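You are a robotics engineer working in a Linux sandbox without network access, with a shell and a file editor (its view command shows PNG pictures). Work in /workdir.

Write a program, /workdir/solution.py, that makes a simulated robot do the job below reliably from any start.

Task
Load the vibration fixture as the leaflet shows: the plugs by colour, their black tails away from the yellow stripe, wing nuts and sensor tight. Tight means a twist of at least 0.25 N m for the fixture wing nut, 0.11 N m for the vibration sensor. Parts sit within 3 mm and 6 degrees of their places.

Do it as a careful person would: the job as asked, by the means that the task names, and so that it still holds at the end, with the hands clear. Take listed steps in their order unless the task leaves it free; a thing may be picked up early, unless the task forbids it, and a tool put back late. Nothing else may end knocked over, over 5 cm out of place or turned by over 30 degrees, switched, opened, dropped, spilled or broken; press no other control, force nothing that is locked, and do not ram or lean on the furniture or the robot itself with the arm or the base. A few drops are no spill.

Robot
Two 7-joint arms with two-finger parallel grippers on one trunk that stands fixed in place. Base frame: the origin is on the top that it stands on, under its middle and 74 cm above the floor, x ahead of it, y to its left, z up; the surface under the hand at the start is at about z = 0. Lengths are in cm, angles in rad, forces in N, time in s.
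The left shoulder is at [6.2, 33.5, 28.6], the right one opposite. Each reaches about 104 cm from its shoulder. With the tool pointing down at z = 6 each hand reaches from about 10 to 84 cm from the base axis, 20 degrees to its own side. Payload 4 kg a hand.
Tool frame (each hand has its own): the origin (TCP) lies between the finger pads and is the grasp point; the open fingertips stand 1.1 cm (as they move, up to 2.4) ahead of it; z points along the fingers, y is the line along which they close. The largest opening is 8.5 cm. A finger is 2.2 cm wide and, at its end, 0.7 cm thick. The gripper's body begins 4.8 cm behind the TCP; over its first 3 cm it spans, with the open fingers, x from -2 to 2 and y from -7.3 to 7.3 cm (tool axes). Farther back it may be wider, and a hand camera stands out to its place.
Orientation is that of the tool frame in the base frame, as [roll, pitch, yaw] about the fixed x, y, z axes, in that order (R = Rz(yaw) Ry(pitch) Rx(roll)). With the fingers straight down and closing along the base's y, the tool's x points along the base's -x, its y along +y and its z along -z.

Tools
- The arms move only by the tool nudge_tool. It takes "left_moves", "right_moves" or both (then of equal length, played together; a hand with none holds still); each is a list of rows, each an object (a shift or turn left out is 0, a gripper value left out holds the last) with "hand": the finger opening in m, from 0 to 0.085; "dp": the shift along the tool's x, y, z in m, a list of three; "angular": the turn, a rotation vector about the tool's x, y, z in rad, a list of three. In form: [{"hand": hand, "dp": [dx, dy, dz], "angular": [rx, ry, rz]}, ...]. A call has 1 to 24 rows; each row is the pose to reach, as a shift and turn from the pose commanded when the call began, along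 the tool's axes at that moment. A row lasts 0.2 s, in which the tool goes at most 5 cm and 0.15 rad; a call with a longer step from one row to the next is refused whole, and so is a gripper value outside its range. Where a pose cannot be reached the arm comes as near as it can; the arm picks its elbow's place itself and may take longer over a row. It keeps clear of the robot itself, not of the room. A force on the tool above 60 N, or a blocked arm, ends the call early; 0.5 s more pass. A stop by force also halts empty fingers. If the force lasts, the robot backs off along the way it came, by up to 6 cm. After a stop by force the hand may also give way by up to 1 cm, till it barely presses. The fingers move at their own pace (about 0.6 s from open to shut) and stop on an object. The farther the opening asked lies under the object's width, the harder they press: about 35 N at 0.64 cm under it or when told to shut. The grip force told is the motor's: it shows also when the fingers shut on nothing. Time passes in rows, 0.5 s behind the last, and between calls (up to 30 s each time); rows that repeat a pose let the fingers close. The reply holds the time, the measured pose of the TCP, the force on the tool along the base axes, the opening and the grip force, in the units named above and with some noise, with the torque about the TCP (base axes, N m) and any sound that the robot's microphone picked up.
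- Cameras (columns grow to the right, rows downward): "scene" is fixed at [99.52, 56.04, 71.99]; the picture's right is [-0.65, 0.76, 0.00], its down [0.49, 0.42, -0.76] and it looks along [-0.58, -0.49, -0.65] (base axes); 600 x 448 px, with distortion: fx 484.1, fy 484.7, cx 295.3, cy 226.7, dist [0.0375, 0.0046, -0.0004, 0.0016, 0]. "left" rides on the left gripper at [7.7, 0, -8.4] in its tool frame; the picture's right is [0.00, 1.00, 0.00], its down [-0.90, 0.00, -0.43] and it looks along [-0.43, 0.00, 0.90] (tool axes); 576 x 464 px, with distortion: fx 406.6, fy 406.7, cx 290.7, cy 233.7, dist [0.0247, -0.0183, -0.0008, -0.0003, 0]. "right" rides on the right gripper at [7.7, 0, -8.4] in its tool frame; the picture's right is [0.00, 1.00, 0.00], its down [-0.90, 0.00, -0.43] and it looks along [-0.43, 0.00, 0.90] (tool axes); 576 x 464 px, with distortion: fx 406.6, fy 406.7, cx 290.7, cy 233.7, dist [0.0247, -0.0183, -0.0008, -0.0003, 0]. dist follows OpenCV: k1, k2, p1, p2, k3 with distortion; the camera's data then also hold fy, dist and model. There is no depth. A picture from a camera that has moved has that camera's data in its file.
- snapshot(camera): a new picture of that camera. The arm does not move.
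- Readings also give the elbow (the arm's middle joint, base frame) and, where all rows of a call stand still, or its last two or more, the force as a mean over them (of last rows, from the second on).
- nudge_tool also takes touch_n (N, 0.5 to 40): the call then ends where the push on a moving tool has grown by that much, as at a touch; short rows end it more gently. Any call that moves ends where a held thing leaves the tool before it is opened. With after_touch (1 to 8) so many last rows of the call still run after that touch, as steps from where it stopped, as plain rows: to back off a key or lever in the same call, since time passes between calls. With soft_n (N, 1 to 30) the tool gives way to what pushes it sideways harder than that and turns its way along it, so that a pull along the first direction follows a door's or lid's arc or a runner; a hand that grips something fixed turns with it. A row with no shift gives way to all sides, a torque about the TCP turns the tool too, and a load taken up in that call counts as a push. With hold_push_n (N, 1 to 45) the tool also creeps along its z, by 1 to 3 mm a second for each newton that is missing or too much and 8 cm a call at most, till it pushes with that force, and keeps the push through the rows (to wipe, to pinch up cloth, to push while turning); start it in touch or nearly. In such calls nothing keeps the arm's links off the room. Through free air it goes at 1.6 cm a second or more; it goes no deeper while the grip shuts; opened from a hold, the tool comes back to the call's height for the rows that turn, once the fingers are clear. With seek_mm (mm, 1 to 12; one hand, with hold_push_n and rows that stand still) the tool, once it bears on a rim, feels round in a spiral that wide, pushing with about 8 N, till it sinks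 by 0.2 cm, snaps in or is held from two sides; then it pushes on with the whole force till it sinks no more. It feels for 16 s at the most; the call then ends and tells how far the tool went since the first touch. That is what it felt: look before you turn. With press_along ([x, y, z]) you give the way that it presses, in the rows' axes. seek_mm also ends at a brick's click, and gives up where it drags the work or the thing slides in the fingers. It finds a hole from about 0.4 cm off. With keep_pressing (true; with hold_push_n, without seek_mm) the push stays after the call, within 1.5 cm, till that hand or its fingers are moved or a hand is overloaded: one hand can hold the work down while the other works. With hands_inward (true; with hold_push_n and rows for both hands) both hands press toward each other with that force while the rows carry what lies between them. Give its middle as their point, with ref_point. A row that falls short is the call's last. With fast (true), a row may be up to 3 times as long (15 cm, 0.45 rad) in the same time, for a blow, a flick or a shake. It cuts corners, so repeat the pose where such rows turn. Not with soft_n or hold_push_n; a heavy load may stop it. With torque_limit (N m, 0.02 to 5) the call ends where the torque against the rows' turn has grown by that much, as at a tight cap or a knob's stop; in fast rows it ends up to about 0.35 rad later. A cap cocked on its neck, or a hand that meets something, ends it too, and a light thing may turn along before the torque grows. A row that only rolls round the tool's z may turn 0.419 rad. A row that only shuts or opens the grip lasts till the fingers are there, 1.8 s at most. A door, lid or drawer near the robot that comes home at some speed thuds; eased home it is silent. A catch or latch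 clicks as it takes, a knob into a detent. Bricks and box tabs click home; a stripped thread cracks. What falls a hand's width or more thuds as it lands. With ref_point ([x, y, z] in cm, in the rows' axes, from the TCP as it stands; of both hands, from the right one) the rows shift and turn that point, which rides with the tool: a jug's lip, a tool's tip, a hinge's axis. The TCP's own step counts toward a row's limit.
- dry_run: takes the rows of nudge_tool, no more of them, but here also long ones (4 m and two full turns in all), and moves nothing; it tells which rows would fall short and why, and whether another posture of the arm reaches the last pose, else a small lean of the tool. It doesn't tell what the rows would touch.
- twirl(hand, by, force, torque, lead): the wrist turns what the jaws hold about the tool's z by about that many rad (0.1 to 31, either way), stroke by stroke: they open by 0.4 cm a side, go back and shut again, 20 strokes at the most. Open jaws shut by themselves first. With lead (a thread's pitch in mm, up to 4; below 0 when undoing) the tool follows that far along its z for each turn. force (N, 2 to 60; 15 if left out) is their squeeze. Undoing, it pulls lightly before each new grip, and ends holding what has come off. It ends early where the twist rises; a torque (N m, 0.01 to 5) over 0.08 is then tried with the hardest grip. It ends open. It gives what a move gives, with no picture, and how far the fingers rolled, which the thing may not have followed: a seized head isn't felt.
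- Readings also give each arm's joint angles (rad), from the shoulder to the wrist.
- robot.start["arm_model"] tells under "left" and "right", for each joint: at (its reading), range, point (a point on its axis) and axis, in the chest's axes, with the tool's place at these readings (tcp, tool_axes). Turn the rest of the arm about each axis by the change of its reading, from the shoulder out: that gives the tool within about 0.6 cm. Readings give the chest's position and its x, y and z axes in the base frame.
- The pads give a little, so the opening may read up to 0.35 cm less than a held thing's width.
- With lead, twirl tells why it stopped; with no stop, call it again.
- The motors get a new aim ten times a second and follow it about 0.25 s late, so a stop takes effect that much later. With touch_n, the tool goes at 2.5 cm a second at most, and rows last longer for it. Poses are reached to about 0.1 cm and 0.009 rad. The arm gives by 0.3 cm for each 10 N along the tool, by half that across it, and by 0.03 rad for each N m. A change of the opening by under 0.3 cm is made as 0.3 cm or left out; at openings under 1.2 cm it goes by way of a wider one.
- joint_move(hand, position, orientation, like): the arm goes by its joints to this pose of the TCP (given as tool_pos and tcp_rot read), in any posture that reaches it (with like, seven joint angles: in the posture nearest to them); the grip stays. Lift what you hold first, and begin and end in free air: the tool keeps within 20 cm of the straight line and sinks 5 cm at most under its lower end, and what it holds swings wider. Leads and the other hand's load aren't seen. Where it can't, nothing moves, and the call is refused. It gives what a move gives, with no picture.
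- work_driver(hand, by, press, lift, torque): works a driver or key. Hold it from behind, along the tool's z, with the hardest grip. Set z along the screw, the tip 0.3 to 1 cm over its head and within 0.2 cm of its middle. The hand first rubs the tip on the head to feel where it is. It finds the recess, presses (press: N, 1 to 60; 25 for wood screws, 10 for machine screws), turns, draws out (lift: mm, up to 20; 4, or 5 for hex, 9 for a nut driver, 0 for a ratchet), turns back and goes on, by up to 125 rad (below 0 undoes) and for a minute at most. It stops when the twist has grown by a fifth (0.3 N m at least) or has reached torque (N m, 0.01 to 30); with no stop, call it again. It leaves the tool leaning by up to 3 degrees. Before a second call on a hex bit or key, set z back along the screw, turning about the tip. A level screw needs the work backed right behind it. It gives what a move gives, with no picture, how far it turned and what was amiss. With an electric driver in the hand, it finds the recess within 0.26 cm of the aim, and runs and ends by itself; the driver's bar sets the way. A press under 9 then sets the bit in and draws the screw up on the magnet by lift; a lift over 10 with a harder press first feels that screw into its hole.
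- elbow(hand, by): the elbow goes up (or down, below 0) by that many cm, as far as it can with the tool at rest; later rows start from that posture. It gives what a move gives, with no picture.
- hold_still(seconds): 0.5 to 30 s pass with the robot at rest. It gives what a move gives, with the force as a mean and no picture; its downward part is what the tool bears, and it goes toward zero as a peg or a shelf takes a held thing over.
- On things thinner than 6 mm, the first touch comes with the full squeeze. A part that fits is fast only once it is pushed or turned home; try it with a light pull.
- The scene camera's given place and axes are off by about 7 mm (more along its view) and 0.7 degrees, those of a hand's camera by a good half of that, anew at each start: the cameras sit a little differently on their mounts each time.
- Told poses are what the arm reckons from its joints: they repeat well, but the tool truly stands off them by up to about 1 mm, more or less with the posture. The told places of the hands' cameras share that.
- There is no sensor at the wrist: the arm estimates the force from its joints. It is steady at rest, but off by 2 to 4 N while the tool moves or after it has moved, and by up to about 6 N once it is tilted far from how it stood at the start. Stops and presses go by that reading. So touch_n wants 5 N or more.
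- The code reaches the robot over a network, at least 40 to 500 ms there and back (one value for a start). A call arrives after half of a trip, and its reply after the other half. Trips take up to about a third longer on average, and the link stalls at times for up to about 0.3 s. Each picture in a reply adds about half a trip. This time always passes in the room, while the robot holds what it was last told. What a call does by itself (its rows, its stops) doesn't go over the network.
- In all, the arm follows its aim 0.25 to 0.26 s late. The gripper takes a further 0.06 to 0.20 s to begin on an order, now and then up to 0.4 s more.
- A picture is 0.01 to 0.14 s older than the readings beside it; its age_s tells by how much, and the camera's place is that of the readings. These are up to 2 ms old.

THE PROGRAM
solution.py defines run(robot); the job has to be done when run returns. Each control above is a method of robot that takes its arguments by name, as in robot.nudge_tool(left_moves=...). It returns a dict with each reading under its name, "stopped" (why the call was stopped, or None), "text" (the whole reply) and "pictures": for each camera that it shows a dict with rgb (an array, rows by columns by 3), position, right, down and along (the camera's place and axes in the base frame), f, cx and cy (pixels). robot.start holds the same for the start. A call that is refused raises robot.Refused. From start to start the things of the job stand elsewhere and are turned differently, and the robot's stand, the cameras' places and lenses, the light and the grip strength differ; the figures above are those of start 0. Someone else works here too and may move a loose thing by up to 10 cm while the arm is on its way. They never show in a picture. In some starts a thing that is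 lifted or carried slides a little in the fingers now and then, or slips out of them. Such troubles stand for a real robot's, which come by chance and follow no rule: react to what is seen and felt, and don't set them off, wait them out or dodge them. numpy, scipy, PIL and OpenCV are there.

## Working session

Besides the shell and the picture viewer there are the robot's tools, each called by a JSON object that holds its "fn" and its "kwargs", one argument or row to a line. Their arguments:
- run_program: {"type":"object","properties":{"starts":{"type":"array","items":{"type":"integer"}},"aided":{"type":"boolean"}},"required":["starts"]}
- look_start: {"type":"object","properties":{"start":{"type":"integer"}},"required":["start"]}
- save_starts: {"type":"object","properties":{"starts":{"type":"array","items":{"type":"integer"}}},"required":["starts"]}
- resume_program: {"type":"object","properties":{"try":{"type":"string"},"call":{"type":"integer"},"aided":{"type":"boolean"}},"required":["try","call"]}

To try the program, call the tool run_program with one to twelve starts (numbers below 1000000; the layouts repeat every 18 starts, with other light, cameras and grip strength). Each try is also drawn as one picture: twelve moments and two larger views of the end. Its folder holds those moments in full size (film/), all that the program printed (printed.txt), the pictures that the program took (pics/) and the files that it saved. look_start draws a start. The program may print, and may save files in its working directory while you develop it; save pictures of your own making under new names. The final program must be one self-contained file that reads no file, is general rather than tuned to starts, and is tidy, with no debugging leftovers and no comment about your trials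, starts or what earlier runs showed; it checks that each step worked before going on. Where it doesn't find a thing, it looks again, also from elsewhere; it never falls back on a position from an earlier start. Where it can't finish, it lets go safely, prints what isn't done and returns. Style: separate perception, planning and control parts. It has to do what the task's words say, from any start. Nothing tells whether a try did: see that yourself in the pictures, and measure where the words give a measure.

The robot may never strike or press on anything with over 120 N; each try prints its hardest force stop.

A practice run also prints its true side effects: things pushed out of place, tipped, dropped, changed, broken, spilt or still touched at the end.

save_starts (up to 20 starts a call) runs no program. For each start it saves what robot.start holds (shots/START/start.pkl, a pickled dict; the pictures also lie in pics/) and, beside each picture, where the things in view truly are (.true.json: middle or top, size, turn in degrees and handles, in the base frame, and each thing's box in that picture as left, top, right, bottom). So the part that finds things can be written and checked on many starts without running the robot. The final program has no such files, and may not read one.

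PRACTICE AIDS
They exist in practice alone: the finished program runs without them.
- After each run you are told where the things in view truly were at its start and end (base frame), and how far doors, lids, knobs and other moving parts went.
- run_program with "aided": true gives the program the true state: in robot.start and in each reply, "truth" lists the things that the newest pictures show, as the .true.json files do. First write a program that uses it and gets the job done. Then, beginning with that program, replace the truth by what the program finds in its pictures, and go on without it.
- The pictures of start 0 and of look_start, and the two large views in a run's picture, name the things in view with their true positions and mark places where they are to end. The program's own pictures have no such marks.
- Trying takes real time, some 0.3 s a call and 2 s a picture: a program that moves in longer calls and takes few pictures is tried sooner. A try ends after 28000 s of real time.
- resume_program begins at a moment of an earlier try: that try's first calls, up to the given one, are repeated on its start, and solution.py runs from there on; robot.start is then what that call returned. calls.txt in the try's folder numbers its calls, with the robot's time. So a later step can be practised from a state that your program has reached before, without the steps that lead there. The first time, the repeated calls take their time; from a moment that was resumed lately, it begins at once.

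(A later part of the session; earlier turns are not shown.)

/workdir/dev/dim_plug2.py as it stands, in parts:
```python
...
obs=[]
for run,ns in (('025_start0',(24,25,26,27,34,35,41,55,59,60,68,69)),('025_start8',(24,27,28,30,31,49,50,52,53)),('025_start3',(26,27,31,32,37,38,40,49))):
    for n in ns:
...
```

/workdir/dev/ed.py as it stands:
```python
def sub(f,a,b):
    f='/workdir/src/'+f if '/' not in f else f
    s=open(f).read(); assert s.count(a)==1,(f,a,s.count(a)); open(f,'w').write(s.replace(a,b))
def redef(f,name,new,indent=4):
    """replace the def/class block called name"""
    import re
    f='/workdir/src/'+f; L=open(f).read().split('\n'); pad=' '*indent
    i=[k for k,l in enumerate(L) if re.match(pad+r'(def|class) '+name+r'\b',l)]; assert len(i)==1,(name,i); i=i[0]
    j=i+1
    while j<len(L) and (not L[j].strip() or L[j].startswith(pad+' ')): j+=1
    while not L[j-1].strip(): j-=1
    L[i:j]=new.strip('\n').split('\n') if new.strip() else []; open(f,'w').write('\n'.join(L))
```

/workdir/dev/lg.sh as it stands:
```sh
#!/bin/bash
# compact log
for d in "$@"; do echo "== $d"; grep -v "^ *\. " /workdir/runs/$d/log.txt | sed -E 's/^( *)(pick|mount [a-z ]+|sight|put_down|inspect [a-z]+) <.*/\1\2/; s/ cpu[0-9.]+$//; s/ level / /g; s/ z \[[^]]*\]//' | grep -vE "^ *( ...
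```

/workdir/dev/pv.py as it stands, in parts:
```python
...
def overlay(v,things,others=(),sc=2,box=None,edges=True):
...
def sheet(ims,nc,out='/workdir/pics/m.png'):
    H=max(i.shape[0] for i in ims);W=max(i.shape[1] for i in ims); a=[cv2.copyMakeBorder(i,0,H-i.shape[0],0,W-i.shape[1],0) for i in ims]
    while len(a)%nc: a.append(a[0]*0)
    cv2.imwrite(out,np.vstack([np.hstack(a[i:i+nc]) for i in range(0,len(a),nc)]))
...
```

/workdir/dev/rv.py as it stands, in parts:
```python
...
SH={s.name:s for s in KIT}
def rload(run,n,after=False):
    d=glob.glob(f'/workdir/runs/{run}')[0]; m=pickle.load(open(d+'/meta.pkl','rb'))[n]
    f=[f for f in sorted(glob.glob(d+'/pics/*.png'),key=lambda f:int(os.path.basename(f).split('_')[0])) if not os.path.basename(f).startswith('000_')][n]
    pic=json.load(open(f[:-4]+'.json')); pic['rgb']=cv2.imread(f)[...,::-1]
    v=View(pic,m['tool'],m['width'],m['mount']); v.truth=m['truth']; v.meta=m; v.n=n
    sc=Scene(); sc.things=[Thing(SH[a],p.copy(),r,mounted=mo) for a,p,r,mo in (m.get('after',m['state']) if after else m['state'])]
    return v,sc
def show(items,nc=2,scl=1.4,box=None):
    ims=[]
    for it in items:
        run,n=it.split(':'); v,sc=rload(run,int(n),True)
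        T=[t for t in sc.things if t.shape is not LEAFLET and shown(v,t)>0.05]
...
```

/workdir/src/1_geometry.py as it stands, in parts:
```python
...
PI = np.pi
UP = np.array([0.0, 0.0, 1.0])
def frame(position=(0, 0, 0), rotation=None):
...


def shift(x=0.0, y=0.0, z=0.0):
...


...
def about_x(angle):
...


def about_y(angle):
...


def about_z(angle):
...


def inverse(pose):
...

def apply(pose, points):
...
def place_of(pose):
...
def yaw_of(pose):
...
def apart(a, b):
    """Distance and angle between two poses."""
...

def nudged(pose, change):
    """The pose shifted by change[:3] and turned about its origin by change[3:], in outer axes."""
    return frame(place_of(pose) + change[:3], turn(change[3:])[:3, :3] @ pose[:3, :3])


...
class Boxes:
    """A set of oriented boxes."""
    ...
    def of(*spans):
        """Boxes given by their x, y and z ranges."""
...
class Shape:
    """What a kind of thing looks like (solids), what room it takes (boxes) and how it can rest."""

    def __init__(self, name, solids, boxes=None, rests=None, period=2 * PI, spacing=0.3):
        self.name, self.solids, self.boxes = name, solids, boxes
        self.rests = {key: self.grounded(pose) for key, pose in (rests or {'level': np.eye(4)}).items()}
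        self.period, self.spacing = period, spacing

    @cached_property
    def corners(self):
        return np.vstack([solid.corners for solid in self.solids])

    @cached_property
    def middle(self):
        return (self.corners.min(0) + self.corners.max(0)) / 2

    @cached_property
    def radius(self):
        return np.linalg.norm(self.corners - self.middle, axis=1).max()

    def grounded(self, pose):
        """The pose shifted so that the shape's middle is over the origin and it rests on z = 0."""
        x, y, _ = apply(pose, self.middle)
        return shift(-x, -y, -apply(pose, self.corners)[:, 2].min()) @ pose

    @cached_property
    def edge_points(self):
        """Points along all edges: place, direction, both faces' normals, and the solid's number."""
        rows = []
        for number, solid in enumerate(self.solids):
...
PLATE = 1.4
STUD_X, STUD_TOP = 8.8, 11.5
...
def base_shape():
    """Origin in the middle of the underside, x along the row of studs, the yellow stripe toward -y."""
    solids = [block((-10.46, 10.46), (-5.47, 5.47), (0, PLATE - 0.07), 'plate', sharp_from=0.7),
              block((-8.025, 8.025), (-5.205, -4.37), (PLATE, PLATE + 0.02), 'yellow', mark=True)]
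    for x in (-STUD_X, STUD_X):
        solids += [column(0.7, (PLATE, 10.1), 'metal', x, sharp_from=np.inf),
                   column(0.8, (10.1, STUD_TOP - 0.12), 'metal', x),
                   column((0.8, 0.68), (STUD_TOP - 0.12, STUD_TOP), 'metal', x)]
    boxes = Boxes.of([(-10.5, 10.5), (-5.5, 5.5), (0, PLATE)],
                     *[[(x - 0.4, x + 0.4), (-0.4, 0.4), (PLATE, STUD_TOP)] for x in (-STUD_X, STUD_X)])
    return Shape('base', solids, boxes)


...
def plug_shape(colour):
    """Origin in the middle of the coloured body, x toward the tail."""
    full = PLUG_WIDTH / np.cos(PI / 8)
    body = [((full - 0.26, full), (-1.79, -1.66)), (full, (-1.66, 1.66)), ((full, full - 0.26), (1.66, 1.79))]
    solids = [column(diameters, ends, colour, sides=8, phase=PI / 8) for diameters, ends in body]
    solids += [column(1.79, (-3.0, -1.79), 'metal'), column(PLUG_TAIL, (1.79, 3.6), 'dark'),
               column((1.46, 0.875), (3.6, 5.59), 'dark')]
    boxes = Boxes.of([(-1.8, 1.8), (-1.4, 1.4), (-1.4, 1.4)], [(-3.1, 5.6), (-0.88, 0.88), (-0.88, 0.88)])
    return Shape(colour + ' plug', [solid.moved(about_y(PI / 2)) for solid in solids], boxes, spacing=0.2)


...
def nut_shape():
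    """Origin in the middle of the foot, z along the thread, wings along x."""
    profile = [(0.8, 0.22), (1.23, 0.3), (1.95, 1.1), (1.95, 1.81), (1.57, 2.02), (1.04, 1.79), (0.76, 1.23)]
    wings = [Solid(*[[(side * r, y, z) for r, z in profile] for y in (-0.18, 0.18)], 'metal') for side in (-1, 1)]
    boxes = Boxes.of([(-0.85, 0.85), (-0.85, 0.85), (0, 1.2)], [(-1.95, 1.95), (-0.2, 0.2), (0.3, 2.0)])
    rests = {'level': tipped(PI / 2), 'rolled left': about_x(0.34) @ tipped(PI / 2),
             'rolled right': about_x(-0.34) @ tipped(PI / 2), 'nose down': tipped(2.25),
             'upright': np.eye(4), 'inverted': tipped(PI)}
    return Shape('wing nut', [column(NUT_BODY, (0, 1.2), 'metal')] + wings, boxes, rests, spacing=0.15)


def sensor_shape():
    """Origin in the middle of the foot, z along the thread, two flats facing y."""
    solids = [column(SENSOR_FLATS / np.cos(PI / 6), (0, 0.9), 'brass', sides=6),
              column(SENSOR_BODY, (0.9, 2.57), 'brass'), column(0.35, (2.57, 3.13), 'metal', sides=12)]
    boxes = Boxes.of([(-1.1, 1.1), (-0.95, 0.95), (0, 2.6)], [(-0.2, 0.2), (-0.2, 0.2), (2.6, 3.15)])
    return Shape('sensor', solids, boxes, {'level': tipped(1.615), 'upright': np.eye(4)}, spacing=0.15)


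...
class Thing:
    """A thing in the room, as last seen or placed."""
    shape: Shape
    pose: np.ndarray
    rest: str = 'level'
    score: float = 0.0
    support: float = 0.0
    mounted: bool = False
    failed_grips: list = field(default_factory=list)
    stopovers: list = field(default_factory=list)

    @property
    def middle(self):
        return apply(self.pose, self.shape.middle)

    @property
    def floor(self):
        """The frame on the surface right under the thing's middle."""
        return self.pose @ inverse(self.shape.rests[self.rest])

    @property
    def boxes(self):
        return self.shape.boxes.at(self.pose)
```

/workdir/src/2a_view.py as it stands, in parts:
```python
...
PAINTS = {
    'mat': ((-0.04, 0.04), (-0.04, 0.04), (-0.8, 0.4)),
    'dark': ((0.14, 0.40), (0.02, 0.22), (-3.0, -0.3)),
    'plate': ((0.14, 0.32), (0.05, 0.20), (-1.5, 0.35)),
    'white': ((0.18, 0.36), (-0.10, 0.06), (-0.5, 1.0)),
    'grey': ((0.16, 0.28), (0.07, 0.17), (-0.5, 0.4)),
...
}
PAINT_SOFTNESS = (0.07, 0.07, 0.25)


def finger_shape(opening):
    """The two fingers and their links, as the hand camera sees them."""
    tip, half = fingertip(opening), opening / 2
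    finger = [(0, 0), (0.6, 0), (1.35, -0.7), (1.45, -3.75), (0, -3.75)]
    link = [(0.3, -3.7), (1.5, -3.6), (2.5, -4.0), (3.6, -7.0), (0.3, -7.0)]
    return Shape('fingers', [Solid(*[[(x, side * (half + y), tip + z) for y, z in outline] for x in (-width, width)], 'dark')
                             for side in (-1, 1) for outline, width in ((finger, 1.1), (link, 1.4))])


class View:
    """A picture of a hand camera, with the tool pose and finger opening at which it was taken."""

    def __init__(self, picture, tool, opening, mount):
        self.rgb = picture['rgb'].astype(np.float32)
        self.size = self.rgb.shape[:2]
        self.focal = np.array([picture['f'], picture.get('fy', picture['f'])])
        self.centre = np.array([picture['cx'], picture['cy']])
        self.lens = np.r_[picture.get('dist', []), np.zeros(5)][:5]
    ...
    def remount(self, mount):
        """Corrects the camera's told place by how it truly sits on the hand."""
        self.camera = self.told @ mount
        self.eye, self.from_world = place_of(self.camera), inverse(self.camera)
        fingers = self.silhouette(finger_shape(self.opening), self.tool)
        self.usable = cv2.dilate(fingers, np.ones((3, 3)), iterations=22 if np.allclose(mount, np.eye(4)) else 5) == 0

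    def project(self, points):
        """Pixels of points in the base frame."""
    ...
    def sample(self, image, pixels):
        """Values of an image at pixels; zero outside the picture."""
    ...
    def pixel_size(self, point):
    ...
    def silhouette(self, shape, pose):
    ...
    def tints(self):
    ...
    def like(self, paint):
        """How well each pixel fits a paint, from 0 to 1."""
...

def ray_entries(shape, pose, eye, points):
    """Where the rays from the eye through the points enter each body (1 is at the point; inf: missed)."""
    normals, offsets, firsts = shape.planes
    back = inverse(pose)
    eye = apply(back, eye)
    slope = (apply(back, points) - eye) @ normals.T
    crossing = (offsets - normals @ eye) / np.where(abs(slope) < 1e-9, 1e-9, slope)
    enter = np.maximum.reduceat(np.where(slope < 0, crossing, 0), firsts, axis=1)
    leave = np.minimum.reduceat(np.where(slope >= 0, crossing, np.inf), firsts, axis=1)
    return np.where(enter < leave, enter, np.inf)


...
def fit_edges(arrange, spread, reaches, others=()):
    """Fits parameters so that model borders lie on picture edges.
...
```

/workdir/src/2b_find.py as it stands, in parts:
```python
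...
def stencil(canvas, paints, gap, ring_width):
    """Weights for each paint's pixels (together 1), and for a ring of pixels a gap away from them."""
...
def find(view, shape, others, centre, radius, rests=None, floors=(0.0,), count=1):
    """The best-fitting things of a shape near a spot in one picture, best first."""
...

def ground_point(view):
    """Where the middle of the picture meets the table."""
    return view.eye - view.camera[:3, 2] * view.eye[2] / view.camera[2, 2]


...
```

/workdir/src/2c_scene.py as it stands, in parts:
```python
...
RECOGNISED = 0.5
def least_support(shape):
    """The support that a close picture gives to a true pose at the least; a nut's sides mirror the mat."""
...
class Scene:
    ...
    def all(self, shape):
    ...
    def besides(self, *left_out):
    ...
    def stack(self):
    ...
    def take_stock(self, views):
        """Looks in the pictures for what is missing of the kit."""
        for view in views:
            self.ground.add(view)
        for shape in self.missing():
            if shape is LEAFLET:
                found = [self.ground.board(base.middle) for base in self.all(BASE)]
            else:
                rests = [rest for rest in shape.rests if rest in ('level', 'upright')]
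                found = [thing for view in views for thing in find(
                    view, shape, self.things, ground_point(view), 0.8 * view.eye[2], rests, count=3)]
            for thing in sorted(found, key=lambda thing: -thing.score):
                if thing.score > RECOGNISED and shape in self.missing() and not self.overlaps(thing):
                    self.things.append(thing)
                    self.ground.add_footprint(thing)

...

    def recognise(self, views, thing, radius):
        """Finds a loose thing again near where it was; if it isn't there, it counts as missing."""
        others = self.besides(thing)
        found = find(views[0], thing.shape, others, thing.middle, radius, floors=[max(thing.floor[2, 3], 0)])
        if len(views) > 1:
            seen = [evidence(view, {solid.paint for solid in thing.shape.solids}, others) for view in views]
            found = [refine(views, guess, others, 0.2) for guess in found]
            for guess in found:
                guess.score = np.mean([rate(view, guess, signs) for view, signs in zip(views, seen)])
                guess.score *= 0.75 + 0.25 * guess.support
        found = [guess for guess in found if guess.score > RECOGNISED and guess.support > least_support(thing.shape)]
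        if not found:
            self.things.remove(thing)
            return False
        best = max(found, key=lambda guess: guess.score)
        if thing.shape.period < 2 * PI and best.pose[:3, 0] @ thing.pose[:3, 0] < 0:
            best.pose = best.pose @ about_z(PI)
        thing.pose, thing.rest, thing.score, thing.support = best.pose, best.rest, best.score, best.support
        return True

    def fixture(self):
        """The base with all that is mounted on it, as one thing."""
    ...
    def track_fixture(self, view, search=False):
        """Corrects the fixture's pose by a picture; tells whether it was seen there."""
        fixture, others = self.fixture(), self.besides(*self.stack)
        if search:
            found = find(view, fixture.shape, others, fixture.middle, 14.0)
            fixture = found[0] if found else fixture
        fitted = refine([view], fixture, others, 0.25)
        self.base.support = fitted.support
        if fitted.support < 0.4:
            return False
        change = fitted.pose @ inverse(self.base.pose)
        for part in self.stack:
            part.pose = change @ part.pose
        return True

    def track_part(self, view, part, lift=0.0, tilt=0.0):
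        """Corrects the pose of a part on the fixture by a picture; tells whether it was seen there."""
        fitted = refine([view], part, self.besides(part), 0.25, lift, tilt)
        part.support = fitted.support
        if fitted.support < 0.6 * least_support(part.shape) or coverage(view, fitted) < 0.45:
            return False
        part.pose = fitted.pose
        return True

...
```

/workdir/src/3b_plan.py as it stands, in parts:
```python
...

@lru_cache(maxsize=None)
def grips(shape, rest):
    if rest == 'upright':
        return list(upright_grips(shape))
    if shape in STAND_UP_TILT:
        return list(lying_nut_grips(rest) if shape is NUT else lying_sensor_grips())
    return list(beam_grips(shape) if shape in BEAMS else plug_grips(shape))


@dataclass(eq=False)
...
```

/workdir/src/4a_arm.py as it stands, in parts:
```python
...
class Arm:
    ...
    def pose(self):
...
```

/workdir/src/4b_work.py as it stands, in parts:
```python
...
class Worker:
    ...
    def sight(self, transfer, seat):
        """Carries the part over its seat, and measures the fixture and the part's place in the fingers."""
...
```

```bash
cd /workdir; cp -r src src_v2; cat > /tmp/p.py <<'E'
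exec(open('/workdir/dev/ed.py').read())
G='1_geometry.py'
sub(G,'''    def __init__(self, name, solids, boxes=None, rests=None, period=2 * PI, spacing=0.3):
        self.name, self.solids, self.boxes = name, solids, boxes
''','''    def __init__(self, name, solids, boxes=None, rests=None, period=2 * PI, spacing=0.3, symmetries=(np.eye(4),)):
        self.name, self.solids, self.boxes, self.symmetries = name, solids, boxes, symmetries
''')
sub(G,'''    @cached_property
    def planes(self):''','''    @cached_property
    def inner_points(self):
        """About a hundred points scattered through the bodies, and their paints."""
        bodies, chance = [solid for solid in self.solids if not solid.mark], np.random.default_rng(0)
        sizes = np.array([np.sort(np.ptp(solid.corners, axis=0))[1:].prod() for solid in bodies])
        points, paints = [], []
        for solid, count in zip(bodies, np.ceil(100 * sizes / sizes.sum()).astype(int)):
            ring = chance.dirichlet(np.full(len(solid.low), 1.0 / len(solid.low)), count)
            points += list(ring @ solid.low + chance.random((count, 1)) * (ring @ (solid.high - solid.low)))
            paints += [solid.paint] * count
        return np.array(points), paints

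    @cached_property
    def planes(self):''')
sub(G,"boxes = Boxes.of([(-10.5, 10.5), (-5.5, 5.5), (0, PLATE)],","boxes = Boxes.of([(-10.5, 10.5), (-5.5, 5.5), (0, PLATE - 0.3)],")
sub(G,'''    return Shape(colour + ' plug', [solid.moved(about_y(PI / 2)) for solid in solids], boxes, spacing=0.2)''',
'''    return Shape(colour + ' plug', [solid.moved(about_y(PI / 2)) for solid in solids], boxes, spacing=0.2,
                 symmetries=[about_x(k * PI / 4) for k in range(8)])''')
sub(G,"""+ wings, boxes, rests, spacing=0.15)""","""+ wings, boxes, rests, spacing=0.15,
                 symmetries=[np.eye(4), about_z(PI)])""")
sub(G,"""'upright': np.eye(4)}, spacing=0.15)""","""'upright': np.eye(4)}, spacing=0.15,
                 symmetries=[about_z(k * PI / 3) for k in range(6)])""")
sub(G,'''    @property
    def boxes(self):
        return self.shape.boxes.at(self.pose)
''','''    @property
    def boxes(self):
        return self.shape.boxes.at(self.pose)

    @property
    def on_mat(self):
        """Whether it rests on the mat in one of its usual ways."""
        return abs(self.floor[2, 3]) < 0.01 and self.floor[2, 2] > 0.9999
''')
sub(G,'''def nudged(pose, change):''','''def levelled(pose, height):
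    """The pose with its z upright, at a given height."""
    return shift(*place_of(pose)[:2], height) @ about_z(yaw_of(pose))


def nudged(pose, change):''')

V='2a_view.py'
sub(V,'''class View:''','''@lru_cache(maxsize=None)
def pixel_rays(size, focal, centre, lens):
    """The direction in which each pixel looks, in the camera's axes and with a z of 1."""
    pixels = np.dstack(np.indices(size)[::-1]).reshape(-1, 1, 2)
    flat = cv2.undistortPoints((pixels - np.array(centre)) / focal, np.eye(3), np.array(lens)).reshape(*size, 2)
    return np.dstack([flat, np.ones(size)]).astype(np.float32)


class View:''')
sub(V,'''        fingers = self.silhouette(finger_shape(self.opening), self.tool)
''','''        fingers = np.zeros(self.size, np.uint8)
        for solid in finger_shape(self.opening).solids:
            fill_hull(fingers, self.project(apply(self.tool, solid.corners)), 1)
''')
sub(V,'''def finger_shape(opening):''','''def fill_hull(canvas, pixels, value):
    cv2.fillConvexPoly(canvas, cv2.convexHull(np.round(16 * pixels).astype(np.int32)), value, shift=4)


def finger_shape(opening):''')
redef(V,'draw','')
redef(V,'silhouette','')
redef(V,'covered','''
    def render(self, things):
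        """The depth of the nearest thing at each pixel, and its paint's number in PAINTS; 0 where there is none."""
        rays = pixel_rays(self.size, *map(tuple, (self.focal, self.centre, self.lens)))
        depth, paints = np.full(self.size, FAR, np.float32), np.zeros(self.size, np.uint8)
        for thing in things:
            local = self.from_world @ thing.pose
            for solid in thing.shape.solids:
                pixels = self.project(apply(thing.pose, solid.corners))
                (left, top), (right, bottom) = np.maximum([pixels.min(0), pixels.max(0) + 1], 0).astype(int)
                window, normals = np.s_[top:bottom, left:right], solid.normals @ local[:3, :3].T
                entry = first_crossings(rays[window] @ normals.T, solid.offsets + normals @ place_of(local), [0])[..., 0]
                nearer = (entry > 0) & (entry < depth[window])
                depth[window][nearer], paints[window][nearer] = entry[nearer], list(PAINTS).index(solid.paint)
        return depth, paints
''')
sub(V,"PAINT_SOFTNESS = (0.07, 0.07, 0.25)","PAINT_SOFTNESS = (0.07, 0.07, 0.25)\nFAR = 1000.0")
redef(V,'ray_entries','''
def first_crossings(slopes, gaps, firsts):
    """Where rays enter convex bodies (inf: missed), from their slopes and gaps to the bodies' face planes."""
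    crossing = gaps / np.where(abs(slopes) < 1e-9, 1e-9, slopes)
    enter = np.maximum.reduceat(np.where(slopes < 0, crossing, 0), firsts, axis=-1)
    leave = np.minimum.reduceat(np.where(slopes >= 0, crossing, np.inf), firsts, axis=-1)
    return np.where(enter < leave, enter, np.inf)


def ray_entries(shape, pose, eye, points):
    """Where the rays from the eye through the points enter each body; 1 is at the point."""
    normals, offsets, firsts = shape.planes
    back = inverse(pose)
    eye = apply(back, eye)
    return first_crossings((apply(back, points) - eye) @ normals.T, offsets - normals @ eye, firsts)
''',0)
s=open('/workdir/src/'+V).read()
import re
s=re.sub(r'\n\n\n+(    def render)',r'\n\n\1',s); open('/workdir/src/'+V,'w').write(s)

F='2b_find.py'
s=open('/workdir/src/'+F).read()
tail=s[s.index('def ground_point'):]
head='''def stencil(canvas, gap, ring_width):
    """Weights for each paint's pixels on a canvas (together 1), and for a ring of pixels a gap away from them."""
    masks = {paint: canvas == number for number, paint in enumerate(PAINTS) if paint not in ('mat', 'hole')}
    roots = {paint: np.sqrt(mask.sum()) for paint, mask in masks.items() if mask.any()}
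    weights = {paint: masks[paint] / np.float32(root * sum(roots.values())) for paint, root in roots.items()}
    distance = cv2.distanceTransform((canvas == 0).astype(np.uint8), cv2.DIST_L2, 3)
    ring = (distance > gap) & (distance <= gap + ring_width)
    return weights, ring / np.float32(max(ring.sum(), 1))


class Clues:
    """What a picture shows beyond the mat and the things that are known."""

    def __init__(self, view, known):
        self.view, self.known = view, known
        self.depth, backdrop = view.render(known)
        explained = np.zeros(view.size, np.float32)
        for number in np.unique(backdrop):
            paint = list(PAINTS)[number]
            fitting = view.like(paint) * (1 - view.stands_out) if paint == 'plate' else view.like(paint)
            explained = np.maximum(explained, cv2.dilate(np.float32(backdrop == number), np.ones((5, 5))) * fitting)
        self.unexplained = (1 - explained) * view.usable

    def shows(self, paint):
        return self.view.like(paint) * self.unexplained

    def rate(self, thing):
        """How well a thing explains the picture (near 1 if well), and how much of it is in sight."""
        view = self.view
        depth, canvas = view.render([thing])
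        weights, ring = stencil(canvas, 2.0, max(2.0, 0.3 / view.pixel_size(thing.middle)))
        in_sight = view.usable & (depth < self.depth + 0.2)
        fit = sum((weights[paint] * self.shows(paint) * in_sight).sum() for paint in weights)
        share = sum((weights[paint] * in_sight).sum() for paint in weights)
        in_picture = view.sample(np.ones(view.size), view.project(apply(thing.pose, thing.shape.corners))[None]).mean()
        return fit / max(share, 1e-3) - 0.7 * (ring * self.unexplained).sum(), share * in_picture


def judged(thing, clues):
    """The thing with its score: near 1 if it explains all the pictures, and its edges lie on theirs."""
    ratings, shares = np.array([clue.rate(thing) for clue in clues]).T
    thing.score = ratings @ shares / max(shares.sum(), 1.0) * (0.75 + 0.25 * thing.support)
    return thing


def propose(clue, shape, rest, centre, radius, count):
    """Likely poses of a shape on the mat near a spot: its image, turned step by step, is slid over the picture."""
    view, height = clue.view, apply(shape.rests[rest], shape.middle)[2]
    cell = max(shape.radius / 22, 1.5 * view.pixel_size(np.r_[centre[:2], height]))
    half, span = int((1.3 * shape.radius + 0.5) / cell), int((radius + shape.radius) / cell)
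    steps = np.arange(-span, span + 1) * cell
    grid = np.stack(np.broadcast_arrays(centre[0] + steps, centre[1] + steps[:, None], height), -1)
    pixels, eye = view.project(grid), view.eye - np.r_[centre[:2], 0]
    shows = {paint: view.sample(clue.shows(paint), pixels) for paint in {solid.paint for solid in shape.solids}}
    unexplained = view.sample(clue.unexplained, pixels)

    def image(pose):
        canvas = np.zeros((2 * half + 1, 2 * half + 1), np.uint8)
        for solid in sorted(shape.solids, key=lambda solid: (
                solid.mark, -np.linalg.norm(apply(pose, solid.corners) - eye, axis=1).min())):
            rays = apply(pose, solid.corners) - eye
            flat = eye + rays * (height - eye[2]) / np.minimum(rays[:, 2:], -1)
            fill_hull(canvas, flat[:, :2] / cell + half, list(PAINTS).index(solid.paint))
        return canvas

    best, best_yaw = np.full(grid.shape[:2], -1.0), np.zeros(grid.shape[:2])
    for yaw in np.arange(0, shape.period, 0.1 if shape.radius > 8 else 0.2):
        weights, ring = stencil(image(about_z(yaw) @ shape.rests[rest]), 1.0, max(1.5, 0.4 / cell))
        layers = [(shows[paint], weights[paint]) for paint in weights] + [(unexplained, -0.7 * ring)]
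        scores = sum(cv2.filter2D(layer, -1, kernel, borderType=cv2.BORDER_CONSTANT) for layer, kernel in layers)
        best_yaw[scores > best], best = yaw, np.maximum(best, scores)
    best[np.hypot(steps, steps[:, None]) > radius] = -1
    found = []
    while len(found) < count and best.max() > 0.2:
        at = np.unravel_index(best.argmax(), best.shape)
        found.append(Thing(shape, shift(*grid[at][:2]) @ about_z(best_yaw[at]) @ shape.rests[rest], rest))
        best[np.linalg.norm(grid - grid[at], axis=2) < min(shape.radius, 3.0)] = -1
    return found


def refine(views, thing, others, slack=0.5, free=False):
    """The thing fitted to the pictures' edges; unless it is free, it keeps its height and tilt."""
    middle = frame(thing.middle)

    def moved(change):
        return Thing(thing.shape, nudged(middle, change) @ inverse(middle) @ thing.pose, thing.rest)

    reach = np.clip(slack / min(view.pixel_size(thing.middle) for view in views), 3, 18)
    lift, tilt = (2 * slack, 0.2) if free else (0.1 if thing.shape.radius > 8 else 1e-4, 1e-6)
    change, support = fit_edges(lambda change: [(view, moved(change)) for view in views],
                                (2 * slack, 2 * slack, lift, tilt, tilt, 0.3),
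                                (reach, max(reach / 2, 3), max(reach / 4, 2.5), 2), others)
    fitted = moved(change if free else change * (1, 1, 0, 0, 0, 1))
    fitted.support = support
    return fitted


def find_on_mat(clues, shape, centre, radius, rests, count=1):
    """Things of a shape that rest on the mat near a spot: proposed by the first picture, judged by all."""
    views, known = [clue.view for clue in clues], clues[0].known
    guesses = [guess for rest in rests for guess in propose(clues[0], shape, rest, centre, radius, count)]
    return [judged(refine(views, guess, known, 0.5 if shape.radius > 4 else 0.25), clues) for guess in guesses]


class Swarm:
    """Search for a shape that may lie in any way: many trial poses climb toward what the pictures show."""

    def __init__(self, clues, shape):
        self.clues, self.shape, self.chance = clues, shape, np.random.default_rng(0)
        points, paints = shape.inner_points
        names = sorted(set(paints))
        self.points, self.layers = points - shape.middle, np.array([names.index(paint) for paint in paints])
        self.maps = []
        for clue in clues:
            shows = np.array([clue.shows(paint) for paint in names])
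            gains = np.maximum(shows, 0.4 * shows.max(0)) - (1 - clue.unexplained) * clue.view.usable
            self.maps.append(np.dstack([cv2.GaussianBlur(gain, (0, 0), 1.5) for gain in gains] + [clue.depth]))

    def gains(self, places, layers):
        """How far the pictures speak for a paint at each place (up to 1) or against it (down to -1)."""
        total = np.zeros(places.shape[:2])
        for clue, maps in zip(self.clues, self.maps):
            values = clue.view.sample(maps, clue.view.project(places))
            in_front = apply(clue.view.from_world, places)[..., 2] < values[..., -1] + 0.2
            total += in_front * values[:, np.arange(places.shape[1]), layers]
        return np.where(places[..., 2] < -0.2, -1.0, total / len(self.clues))

    def merits(self, middles, turns):
        return self.gains(middles[:, None] + self.points @ turns.transpose(0, 2, 1), self.layers).mean(1)

    def seeds(self, centre, radius, count):
        """Trial poses that each put one of the shape's points where its paint seems to be."""
        chance, rests = self.chance, np.array(list(self.shape.rests.values()))[:, :3, :3]
        places = chance.uniform((-radius, -radius, 0), (radius, radius, STUD_TOP + 3), (3000, len(self.points), 3))
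        places += (*centre[:2], 0)
        odds = np.maximum(self.gains(places, self.layers), 0.01).ravel() ** 4
        rows, numbers = np.unravel_index(chance.choice(len(odds), count, p=odds / odds.sum()), places.shape[:2])
        tilts = chance.normal(size=(count, 3)) * chance.choice((0.05, 0.3, 3.0), (count, 1))
        yaws = chance.uniform(-PI, PI, (count, 1)) * UP
        turns = (Rotation.from_rotvec(tilts) * Rotation.from_rotvec(yaws)).as_matrix() @ chance.choice(rests, count)
        return places[rows, numbers] - (turns @ self.points[numbers, :, None])[..., 0], turns

    def climb(self, centre, radius):
        """The best distinct poses within a radius of a spot."""
        middles, turns = self.seeds(centre, radius, 8000)
        merits, extent = self.merits(middles, turns), self.points.std(0)
        leverage = np.sqrt((extent ** 2).sum() - extent ** 2)
        for count, step in ((400, 0.5), (200, 0.3), (100, 0.2), (50, 0.1)):
            best = np.argsort(-merits)[:count]
            middles, turns, merits = middles[best], turns[best], merits[best]
            for _ in range(25):
                shifts, spins = self.chance.normal(size=(2, count, 3)) * step * self.chance.random((2, count, 1))
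                new_middles = middles + (turns @ (shifts * np.sqrt(extent))[..., None])[..., 0]
                new_turns = turns @ Rotation.from_rotvec(spins / leverage).as_matrix()
                new_merits = self.merits(new_middles, new_turns)
                better = new_merits > merits
                middles[better], turns[better], merits[better] = new_middles[better], new_turns[better], new_merits[better]
        things = []
        for k in np.argsort(-merits):
            thing = nearest_rest(self.shape, frame(middles[k], turns[k]) @ frame(-self.shape.middle))
            if all(np.subtract(apart(thing.pose, other.pose), (0.5, 0.25)).max() > 0 for other in things):
                things.append(thing)
        return things[:8]


def nearest_rest(shape, pose):
    """A thing at a pose, described by the way of resting that it comes nearest to."""
    things = [Thing(shape, pose @ symmetry, rest) for symmetry in shape.symmetries for rest in shape.rests]
    return max(things, key=lambda thing: thing.floor[2, 2])


def find_anyhow(clues, shape, centre, radius):
    """Things of a shape that lie near a spot in any way and at any height, seen from several sides."""
    views, known = [clue.view for clue in clues], clues[0].known
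    fits = [refine(views, guess, known, 0.4, free=True) for guess in Swarm(clues, shape).climb(centre, radius)]
    fits = [refine(views, nearest_rest(shape, fit.pose), known, 0.2, free=True) for fit in fits]
    return [judged(fit, clues) for fit in fits]


def shown(view, thing):
    """The share of a thing's corners that lie in the picture, clear of the fingers."""
    return view.sample(view.usable, view.project(apply(thing.pose, thing.shape.corners))[None]).mean()


def coverage(view, thing):
    """How far the visible part of a thing's outline is filled with the right paints."""
    weights, _ = stencil(view.render([thing])[1] * view.usable, 0, 0)
    return sum((weights[paint] * view.like(paint)).sum() for paint in weights)


'''
open('/workdir/src/'+F,'w').write(head+tail)

S='2c_scene.py'
sub(S,'''                found = [thing for view in views for thing in find(
                    view, shape, self.things, ground_point(view), 0.8 * view.eye[2], rests, count=3)]
''','''                found = [thing for view in views for thing in find_on_mat(
                    [Clues(view, self.things)], shape, ground_point(view), 0.8 * view.eye[2], rests, count=3)]
''')
redef(S,'recognise','''
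    def adopt(self, thing, found):
        """Gives a thing the pose of the best of some findings, if that is good enough; tells whether it was."""
        found = [guess for guess in found if guess.score > RECOGNISED and guess.support > least_support(thing.shape)]
        if not found:
            return False
        best = max(found, key=lambda guess: guess.score + 0.05 * guess.on_mat)
        if thing.shape.period < 2 * PI and best.pose[:3, 0] @ thing.pose[:3, 0] < 0:
            best.pose = best.pose @ about_z(PI)
        thing.pose, thing.rest, thing.score, thing.support = best.pose, best.rest, best.score, best.support
        return True

    def recognise(self, views, thing):
        """Measures a loose thing anew in close pictures; tells whether it is still about where it was."""
        clues = [Clues(view, self.besides(thing)) for view in views]
        if thing.on_mat:
            return self.adopt(thing, find_on_mat(clues, thing.shape, thing.middle, 3.0, thing.shape.rests))
        return self.adopt(thing, [judged(refine(views, thing, self.besides(thing), 0.3, free=True), clues)])

    def relocate(self, views, thing, radius):
        """Finds a thing that was moved or has fallen, in pictures from several sides; tells whether it did."""
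        clues = [Clues(view, self.besides(thing)) for view in views]
        found = find_on_mat(clues, thing.shape, thing.middle, radius, thing.shape.rests, count=2)
        return self.adopt(thing, found + find_anyhow(clues, thing.shape, thing.middle, radius))
''')
sub(S,'''            found = find(view, fixture.shape, others, fixture.middle, 14.0)
''','''            found = find_on_mat([Clues(view, others)], fixture.shape, fixture.middle, 14.0, ['level'])
''')
sub(S,"if fitted.support < 0.4:","if fitted.support < 0.33:")
sub(S,"def track_part(self, view, part, lift=0.0, tilt=0.0):","def track_part(self, view, part):")
sub(S,"0.25, lift, tilt)","0.25)")
E
python /tmp/p.py; cat > dev/loc.py <<'E'
exec(open('/workdir/dev/rv.py').read().split("if __name__")[0])
def truth_str(v,name):
    return [(u['centre'],u['yaw'],u['tilt']) for u in v.truth or [] if name.split()[-1] in u['name'] and name.split()[0] in u['name']]
def loc(run,ns,name,centre,drop=None,radius=15):
    L=[rload(run,n) for n in ns]; V=[l[0] for l in L]; sc=L[-1][1]; S=SH[name]
    known=[t for t in sc.things if not (t.shape is S and np.linalg.norm(t.middle-centre)<(drop or 0))]
    t0=time.process_time(); C=[Clues(v,known) for v in V]; t1=time.process_time()
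    a=find_on_mat(C,S,np.array(centre),radius,S.rests,2); t2=time.process_time(); b=find_anyhow(C,S,np.array(centre),radius); t3=time.process_time()
    print(run,ns,name,f'cpu {t1-t0:.1f} {t2-t1:.1f} {t3-t2:.1f}',truth_str(V[-1],name))
    for tag,F,k in (('mat',a,1),('any',b,3)):
        for t in sorted(F,key=lambda t:-t.score)[:k]: print('  ',tag,t.rest,np.round(t.middle,2),f'yaw {np.degrees(yaw_of(t.floor)):.0f} tilt {np.degrees(np.arccos(min(1,t.floor[2,2]))):.0f} fz {t.floor[2,3]:.2f} s {t.score:.2f} sup {t.support:.2f}')
    best=max(a+b,key=lambda t:t.score)
    return V,C,best,known
E
cat > /tmp/a.py <<'E'
exec(open('/workdir/dev/loc.py').read())
ims=[]
for a in [('026_start0',[23,24],'saddle',[45,12.5,10]),('026_start8',[23,24],'saddle',[48,16,10])]:
    V,C,b,k=loc(*a); ims+=[overlay(v,[b],k,sc=1) for v in V]+[cv2.cvtColor((C[0].unexplained*255).astype(np.uint8),cv2.COLOR_GRAY2BGR)]
sheet(ims,3)
E
python /tmp/a.py; grep -A3 "^search" runs/026_start4/log.txt | grep -v "^ *\. "| head -20;  dev/lg.sh 026_start4 025_start8| grep -A3 "^search" | cut -c1-150 | head -40
```

```text
026_start0 [23, 24] saddle cpu 0.1 0.2 1.6 [([68.0, 8.5, 1.8], -174.0, 0), ([45.0, 12.6, 3.2], 2.0, 0)]
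   mat level [45.18 12.48  1.78] yaw 2 tilt 0 fz 0.00 s 0.15 sup 0.42
   any level [44.9  12.56  3.33] yaw 2 tilt 0 fz 1.55 s 0.43 sup 0.91
   any level [45.59 12.68  9.58] yaw -169 tilt 94 fz 9.70 s 0.31 sup 0.38
   any level [45.79 11.48 10.57] yaw -2 tilt 96 fz 10.77 s 0.28 sup 0.28
026_start8 [23, 24] saddle cpu 0.1 0.2 1.5 [([74.5, 23.9, 1.8], 163.0, 0), ([48.0, 16.2, 3.2], -100.0, 0)]
   mat level [48.12 16.56  1.78] yaw 80 tilt 0 fz 0.00 s 0.14 sup 0.43
   any level [48.05 16.23  3.33] yaw 80 tilt 0 fz 1.55 s 0.37 sup 0.87
   any level [48.05 16.23  3.33] yaw 80 tilt 0 fz 1.55 s 0.37 sup 0.87
   any level [47.72 14.54 11.95] yaw -87 tilt 94 fz 12.07 s 0.24 sup 0.35
search right [45.69, 4.37, 12.3]
  take_stock [v27] -> None  cpu0.5
--
search left [39.71, -0.9, 5.68]
  take_stock [v90] -> None  cpu1.9
--
search left [32.17, -2.58, 4.31]
  take_stock [v127] -> None  cpu1.9
search right [45.69, 4.37, 12.3]
  take_stock [v27] -> None 
  take_stock [v28] -> None 
    take_stock [v29,v30,v31,v32,v33,v34,v35,v36,v37] -> None 
--
search left [39.71, -0.9, 5.68]
  take_stock [v90] -> None 
  take_stock [v91] -> None 
    take_stock [v92,v93,v94,v95,v96,v97,v98,v99,v100] -> None 
--
search left [32.17, -2.58, 4.31]
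  take_stock [v127] -> None 
  take_stock [v128] -> None 
    take_stock [v129,v130,v131,v132,v133,v134,v135,v136,v137] -> None 
--
search right [28.75, 10.32, 9.23]
  take_stock [v56] -> None 
next_transfer [upper orange plug] -> [upper orange plug,<T right <orange plug [28.85, 15.57, 1.39] yaw 179.9 s0.79/0.72> grip [2.27, 3.14, -0.0, 0.0, 
  recognise [v57] <orange plug [28.82, 15.54, 1.39] yaw 179.6 s0.79/0.68> 3.00 -> True  d[0.03, 0.03, -0.0] r[0.0, -0.0, -0.3] sup0.68 TRUE [28.9, 15.
--
search left [65.17, -4.08, 4.57]
  take_stock [v68] -> None 
next_transfer [left wing nut,right wing nut] -> [left wing nut,<T left <wing nut [63.82, 0.77, 0.84] yaw 101.8 s0.58/0.55> grip [0.0, 0.0, 0.0] to [64
  recognise [v69,v70] <wing nut nose down [63.8, 0.76, 0.78] yaw 108.3 s0.89/0.83> 3.00 -> True  d[-0.06, 0.57, 0.22] r[38.9, 6.2, -2.2] sup0.83 TRUE 
```

View /workdir/pics/m.png

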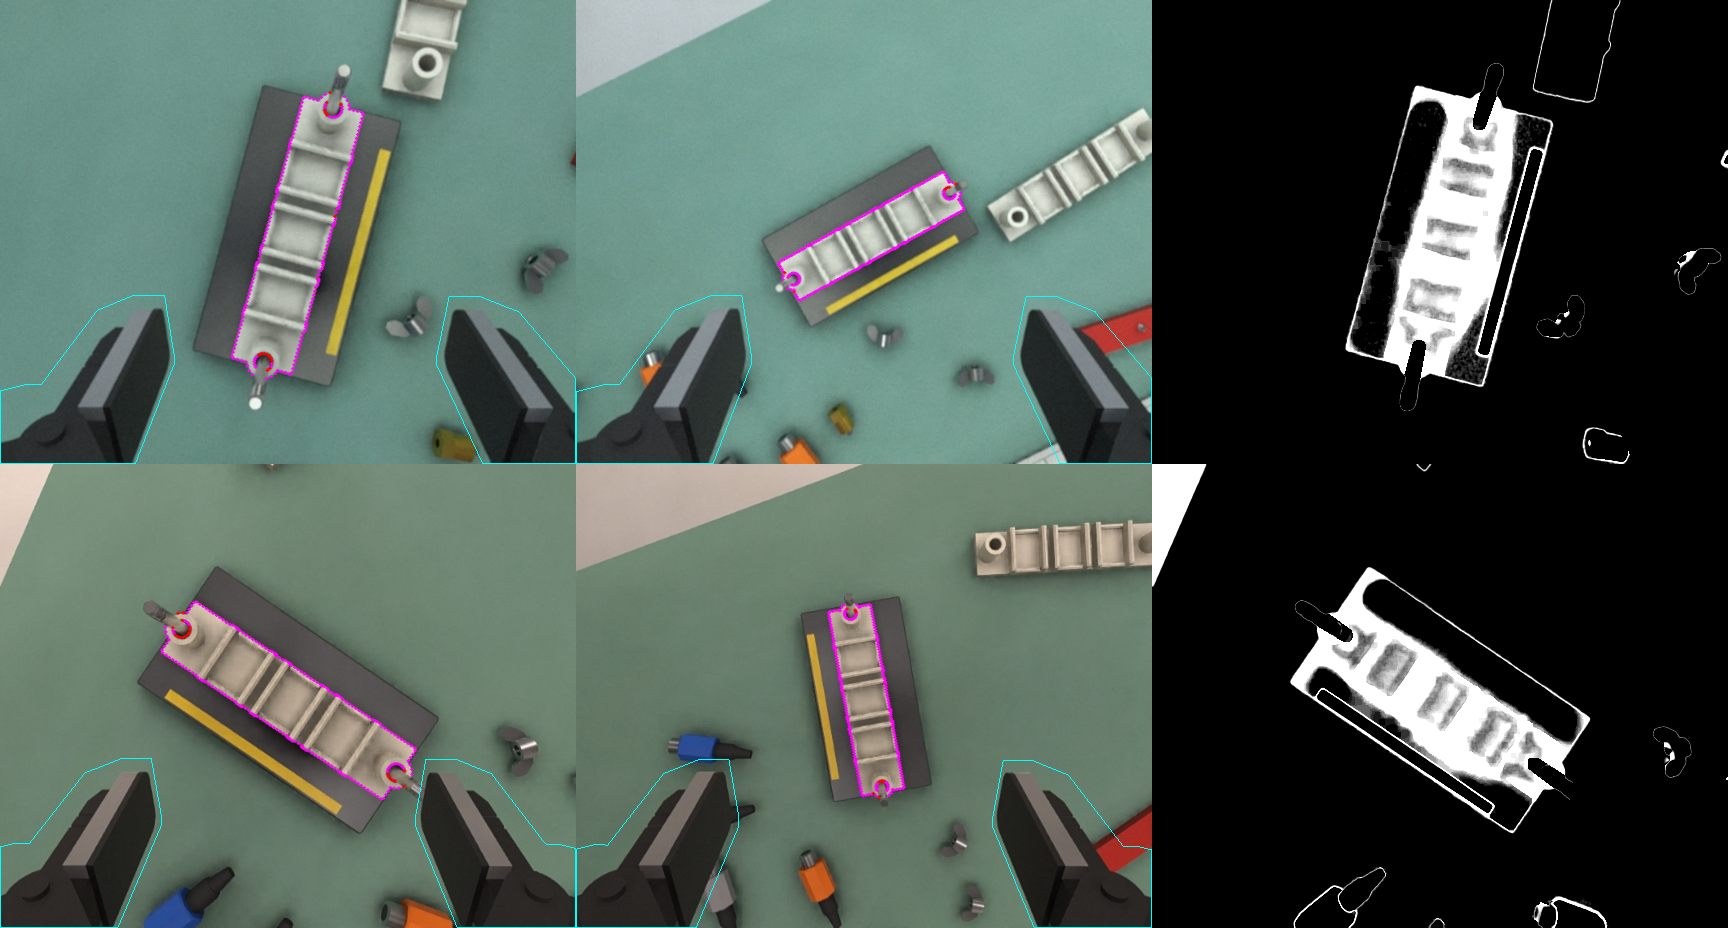

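```bash
cd /workdir; cat > /tmp/a.py <<'E'
exec(open('/workdir/dev/loc.py').read())
ims=[]
N=list(PAINTS)
for run,n in [('025_start0',79),('025_start0',45),('025_start8',58),('025_start8',28),('025_start3',47),('026_start11',49),('026_start11',81),('026_start14',37),('026_start4',27),('026_start4',28),('026_start4',90),('026_start4',127)]:
    v,sc=rload(run,n,True); d,b=v.render(sc.things); out=[]
    for p in ('plate','dark','grey','white'):
        m=(cv2.erode((b==N.index(p)).astype(np.uint8),np.ones((7,7)))>0)&v.usable&(d<60)
        if m.sum()>100: out.append(p+str(np.round(np.percentile(v.tints[2][m],[3,50,97]),2)))
    print(run,n,*out); ims.append(cv2.resize(v.rgb[...,::-1],None,fx=.75,fy=.75,interpolation=cv2.INTER_AREA))
sheet(ims,4)
E
python /tmp/a.py
```

```text
025_start0 79 plate[-0.76 -0.38 -0.14] dark[-1.34 -1.   -0.86] white[-0.87 -0.15  0.16]
025_start0 45 plate[-1.17 -0.56 -0.24] dark[-1.32 -0.97 -0.85] grey[-0.49  0.04  0.11] white[-0.38  0.12  0.49]
025_start8 58 plate[-0.61 -0.32  0.1 ] dark[-1.77 -1.16 -0.8 ] grey[-0.84 -0.19  0.14] white[-0.54 -0.02  0.32]
025_start8 28 plate[-0.95 -0.48  0.05] dark[-2.15 -1.35 -0.88] white[-0.3   0.2   0.46]
025_start3 47 plate[-0.89 -0.26  0.13] dark[-2.04 -1.45 -1.  ] white[-0.52  0.21  0.48]
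026_start11 49 plate[-1.38 -0.7   0.15] dark[-2.28 -1.38 -0.92] grey[-1.15 -0.28  0.07] white[-0.89  0.01  0.45]
026_start11 81 plate[-0.5  -0.17  0.16] dark[-1.4  -1.03 -0.84] white[-0.58  0.4   0.47]
026_start14 37 plate[-0.7  -0.04  0.39] white[-0.64  0.16  0.45]
026_start4 27 plate[-0.66 -0.21  0.01] white[-0.5   0.16  0.44]
026_start4 28 plate[-0.34 -0.18  0.16] dark[-1.09 -0.95 -0.83] grey[-0.18  0.07  0.13] white[-0.85  0.26  0.39]
026_start4 90 plate[-0.95 -0.31  0.09] dark[-1.31 -0.93 -0.8 ] grey[-0.29  0.1   0.14] white[-0.79  0.14  0.49]
026_start4 127 plate[-1.05 -0.25 -0.06] dark[-1.16 -0.93 -0.82] grey[-0.22  0.12  0.16] white[-1.13 -0.24  0.49][ WARN:0@1.109] global loadsave.cpp:1063 imwrite_ Unsupported depth image for selected encoder is fallbacked to CV_8U.
```

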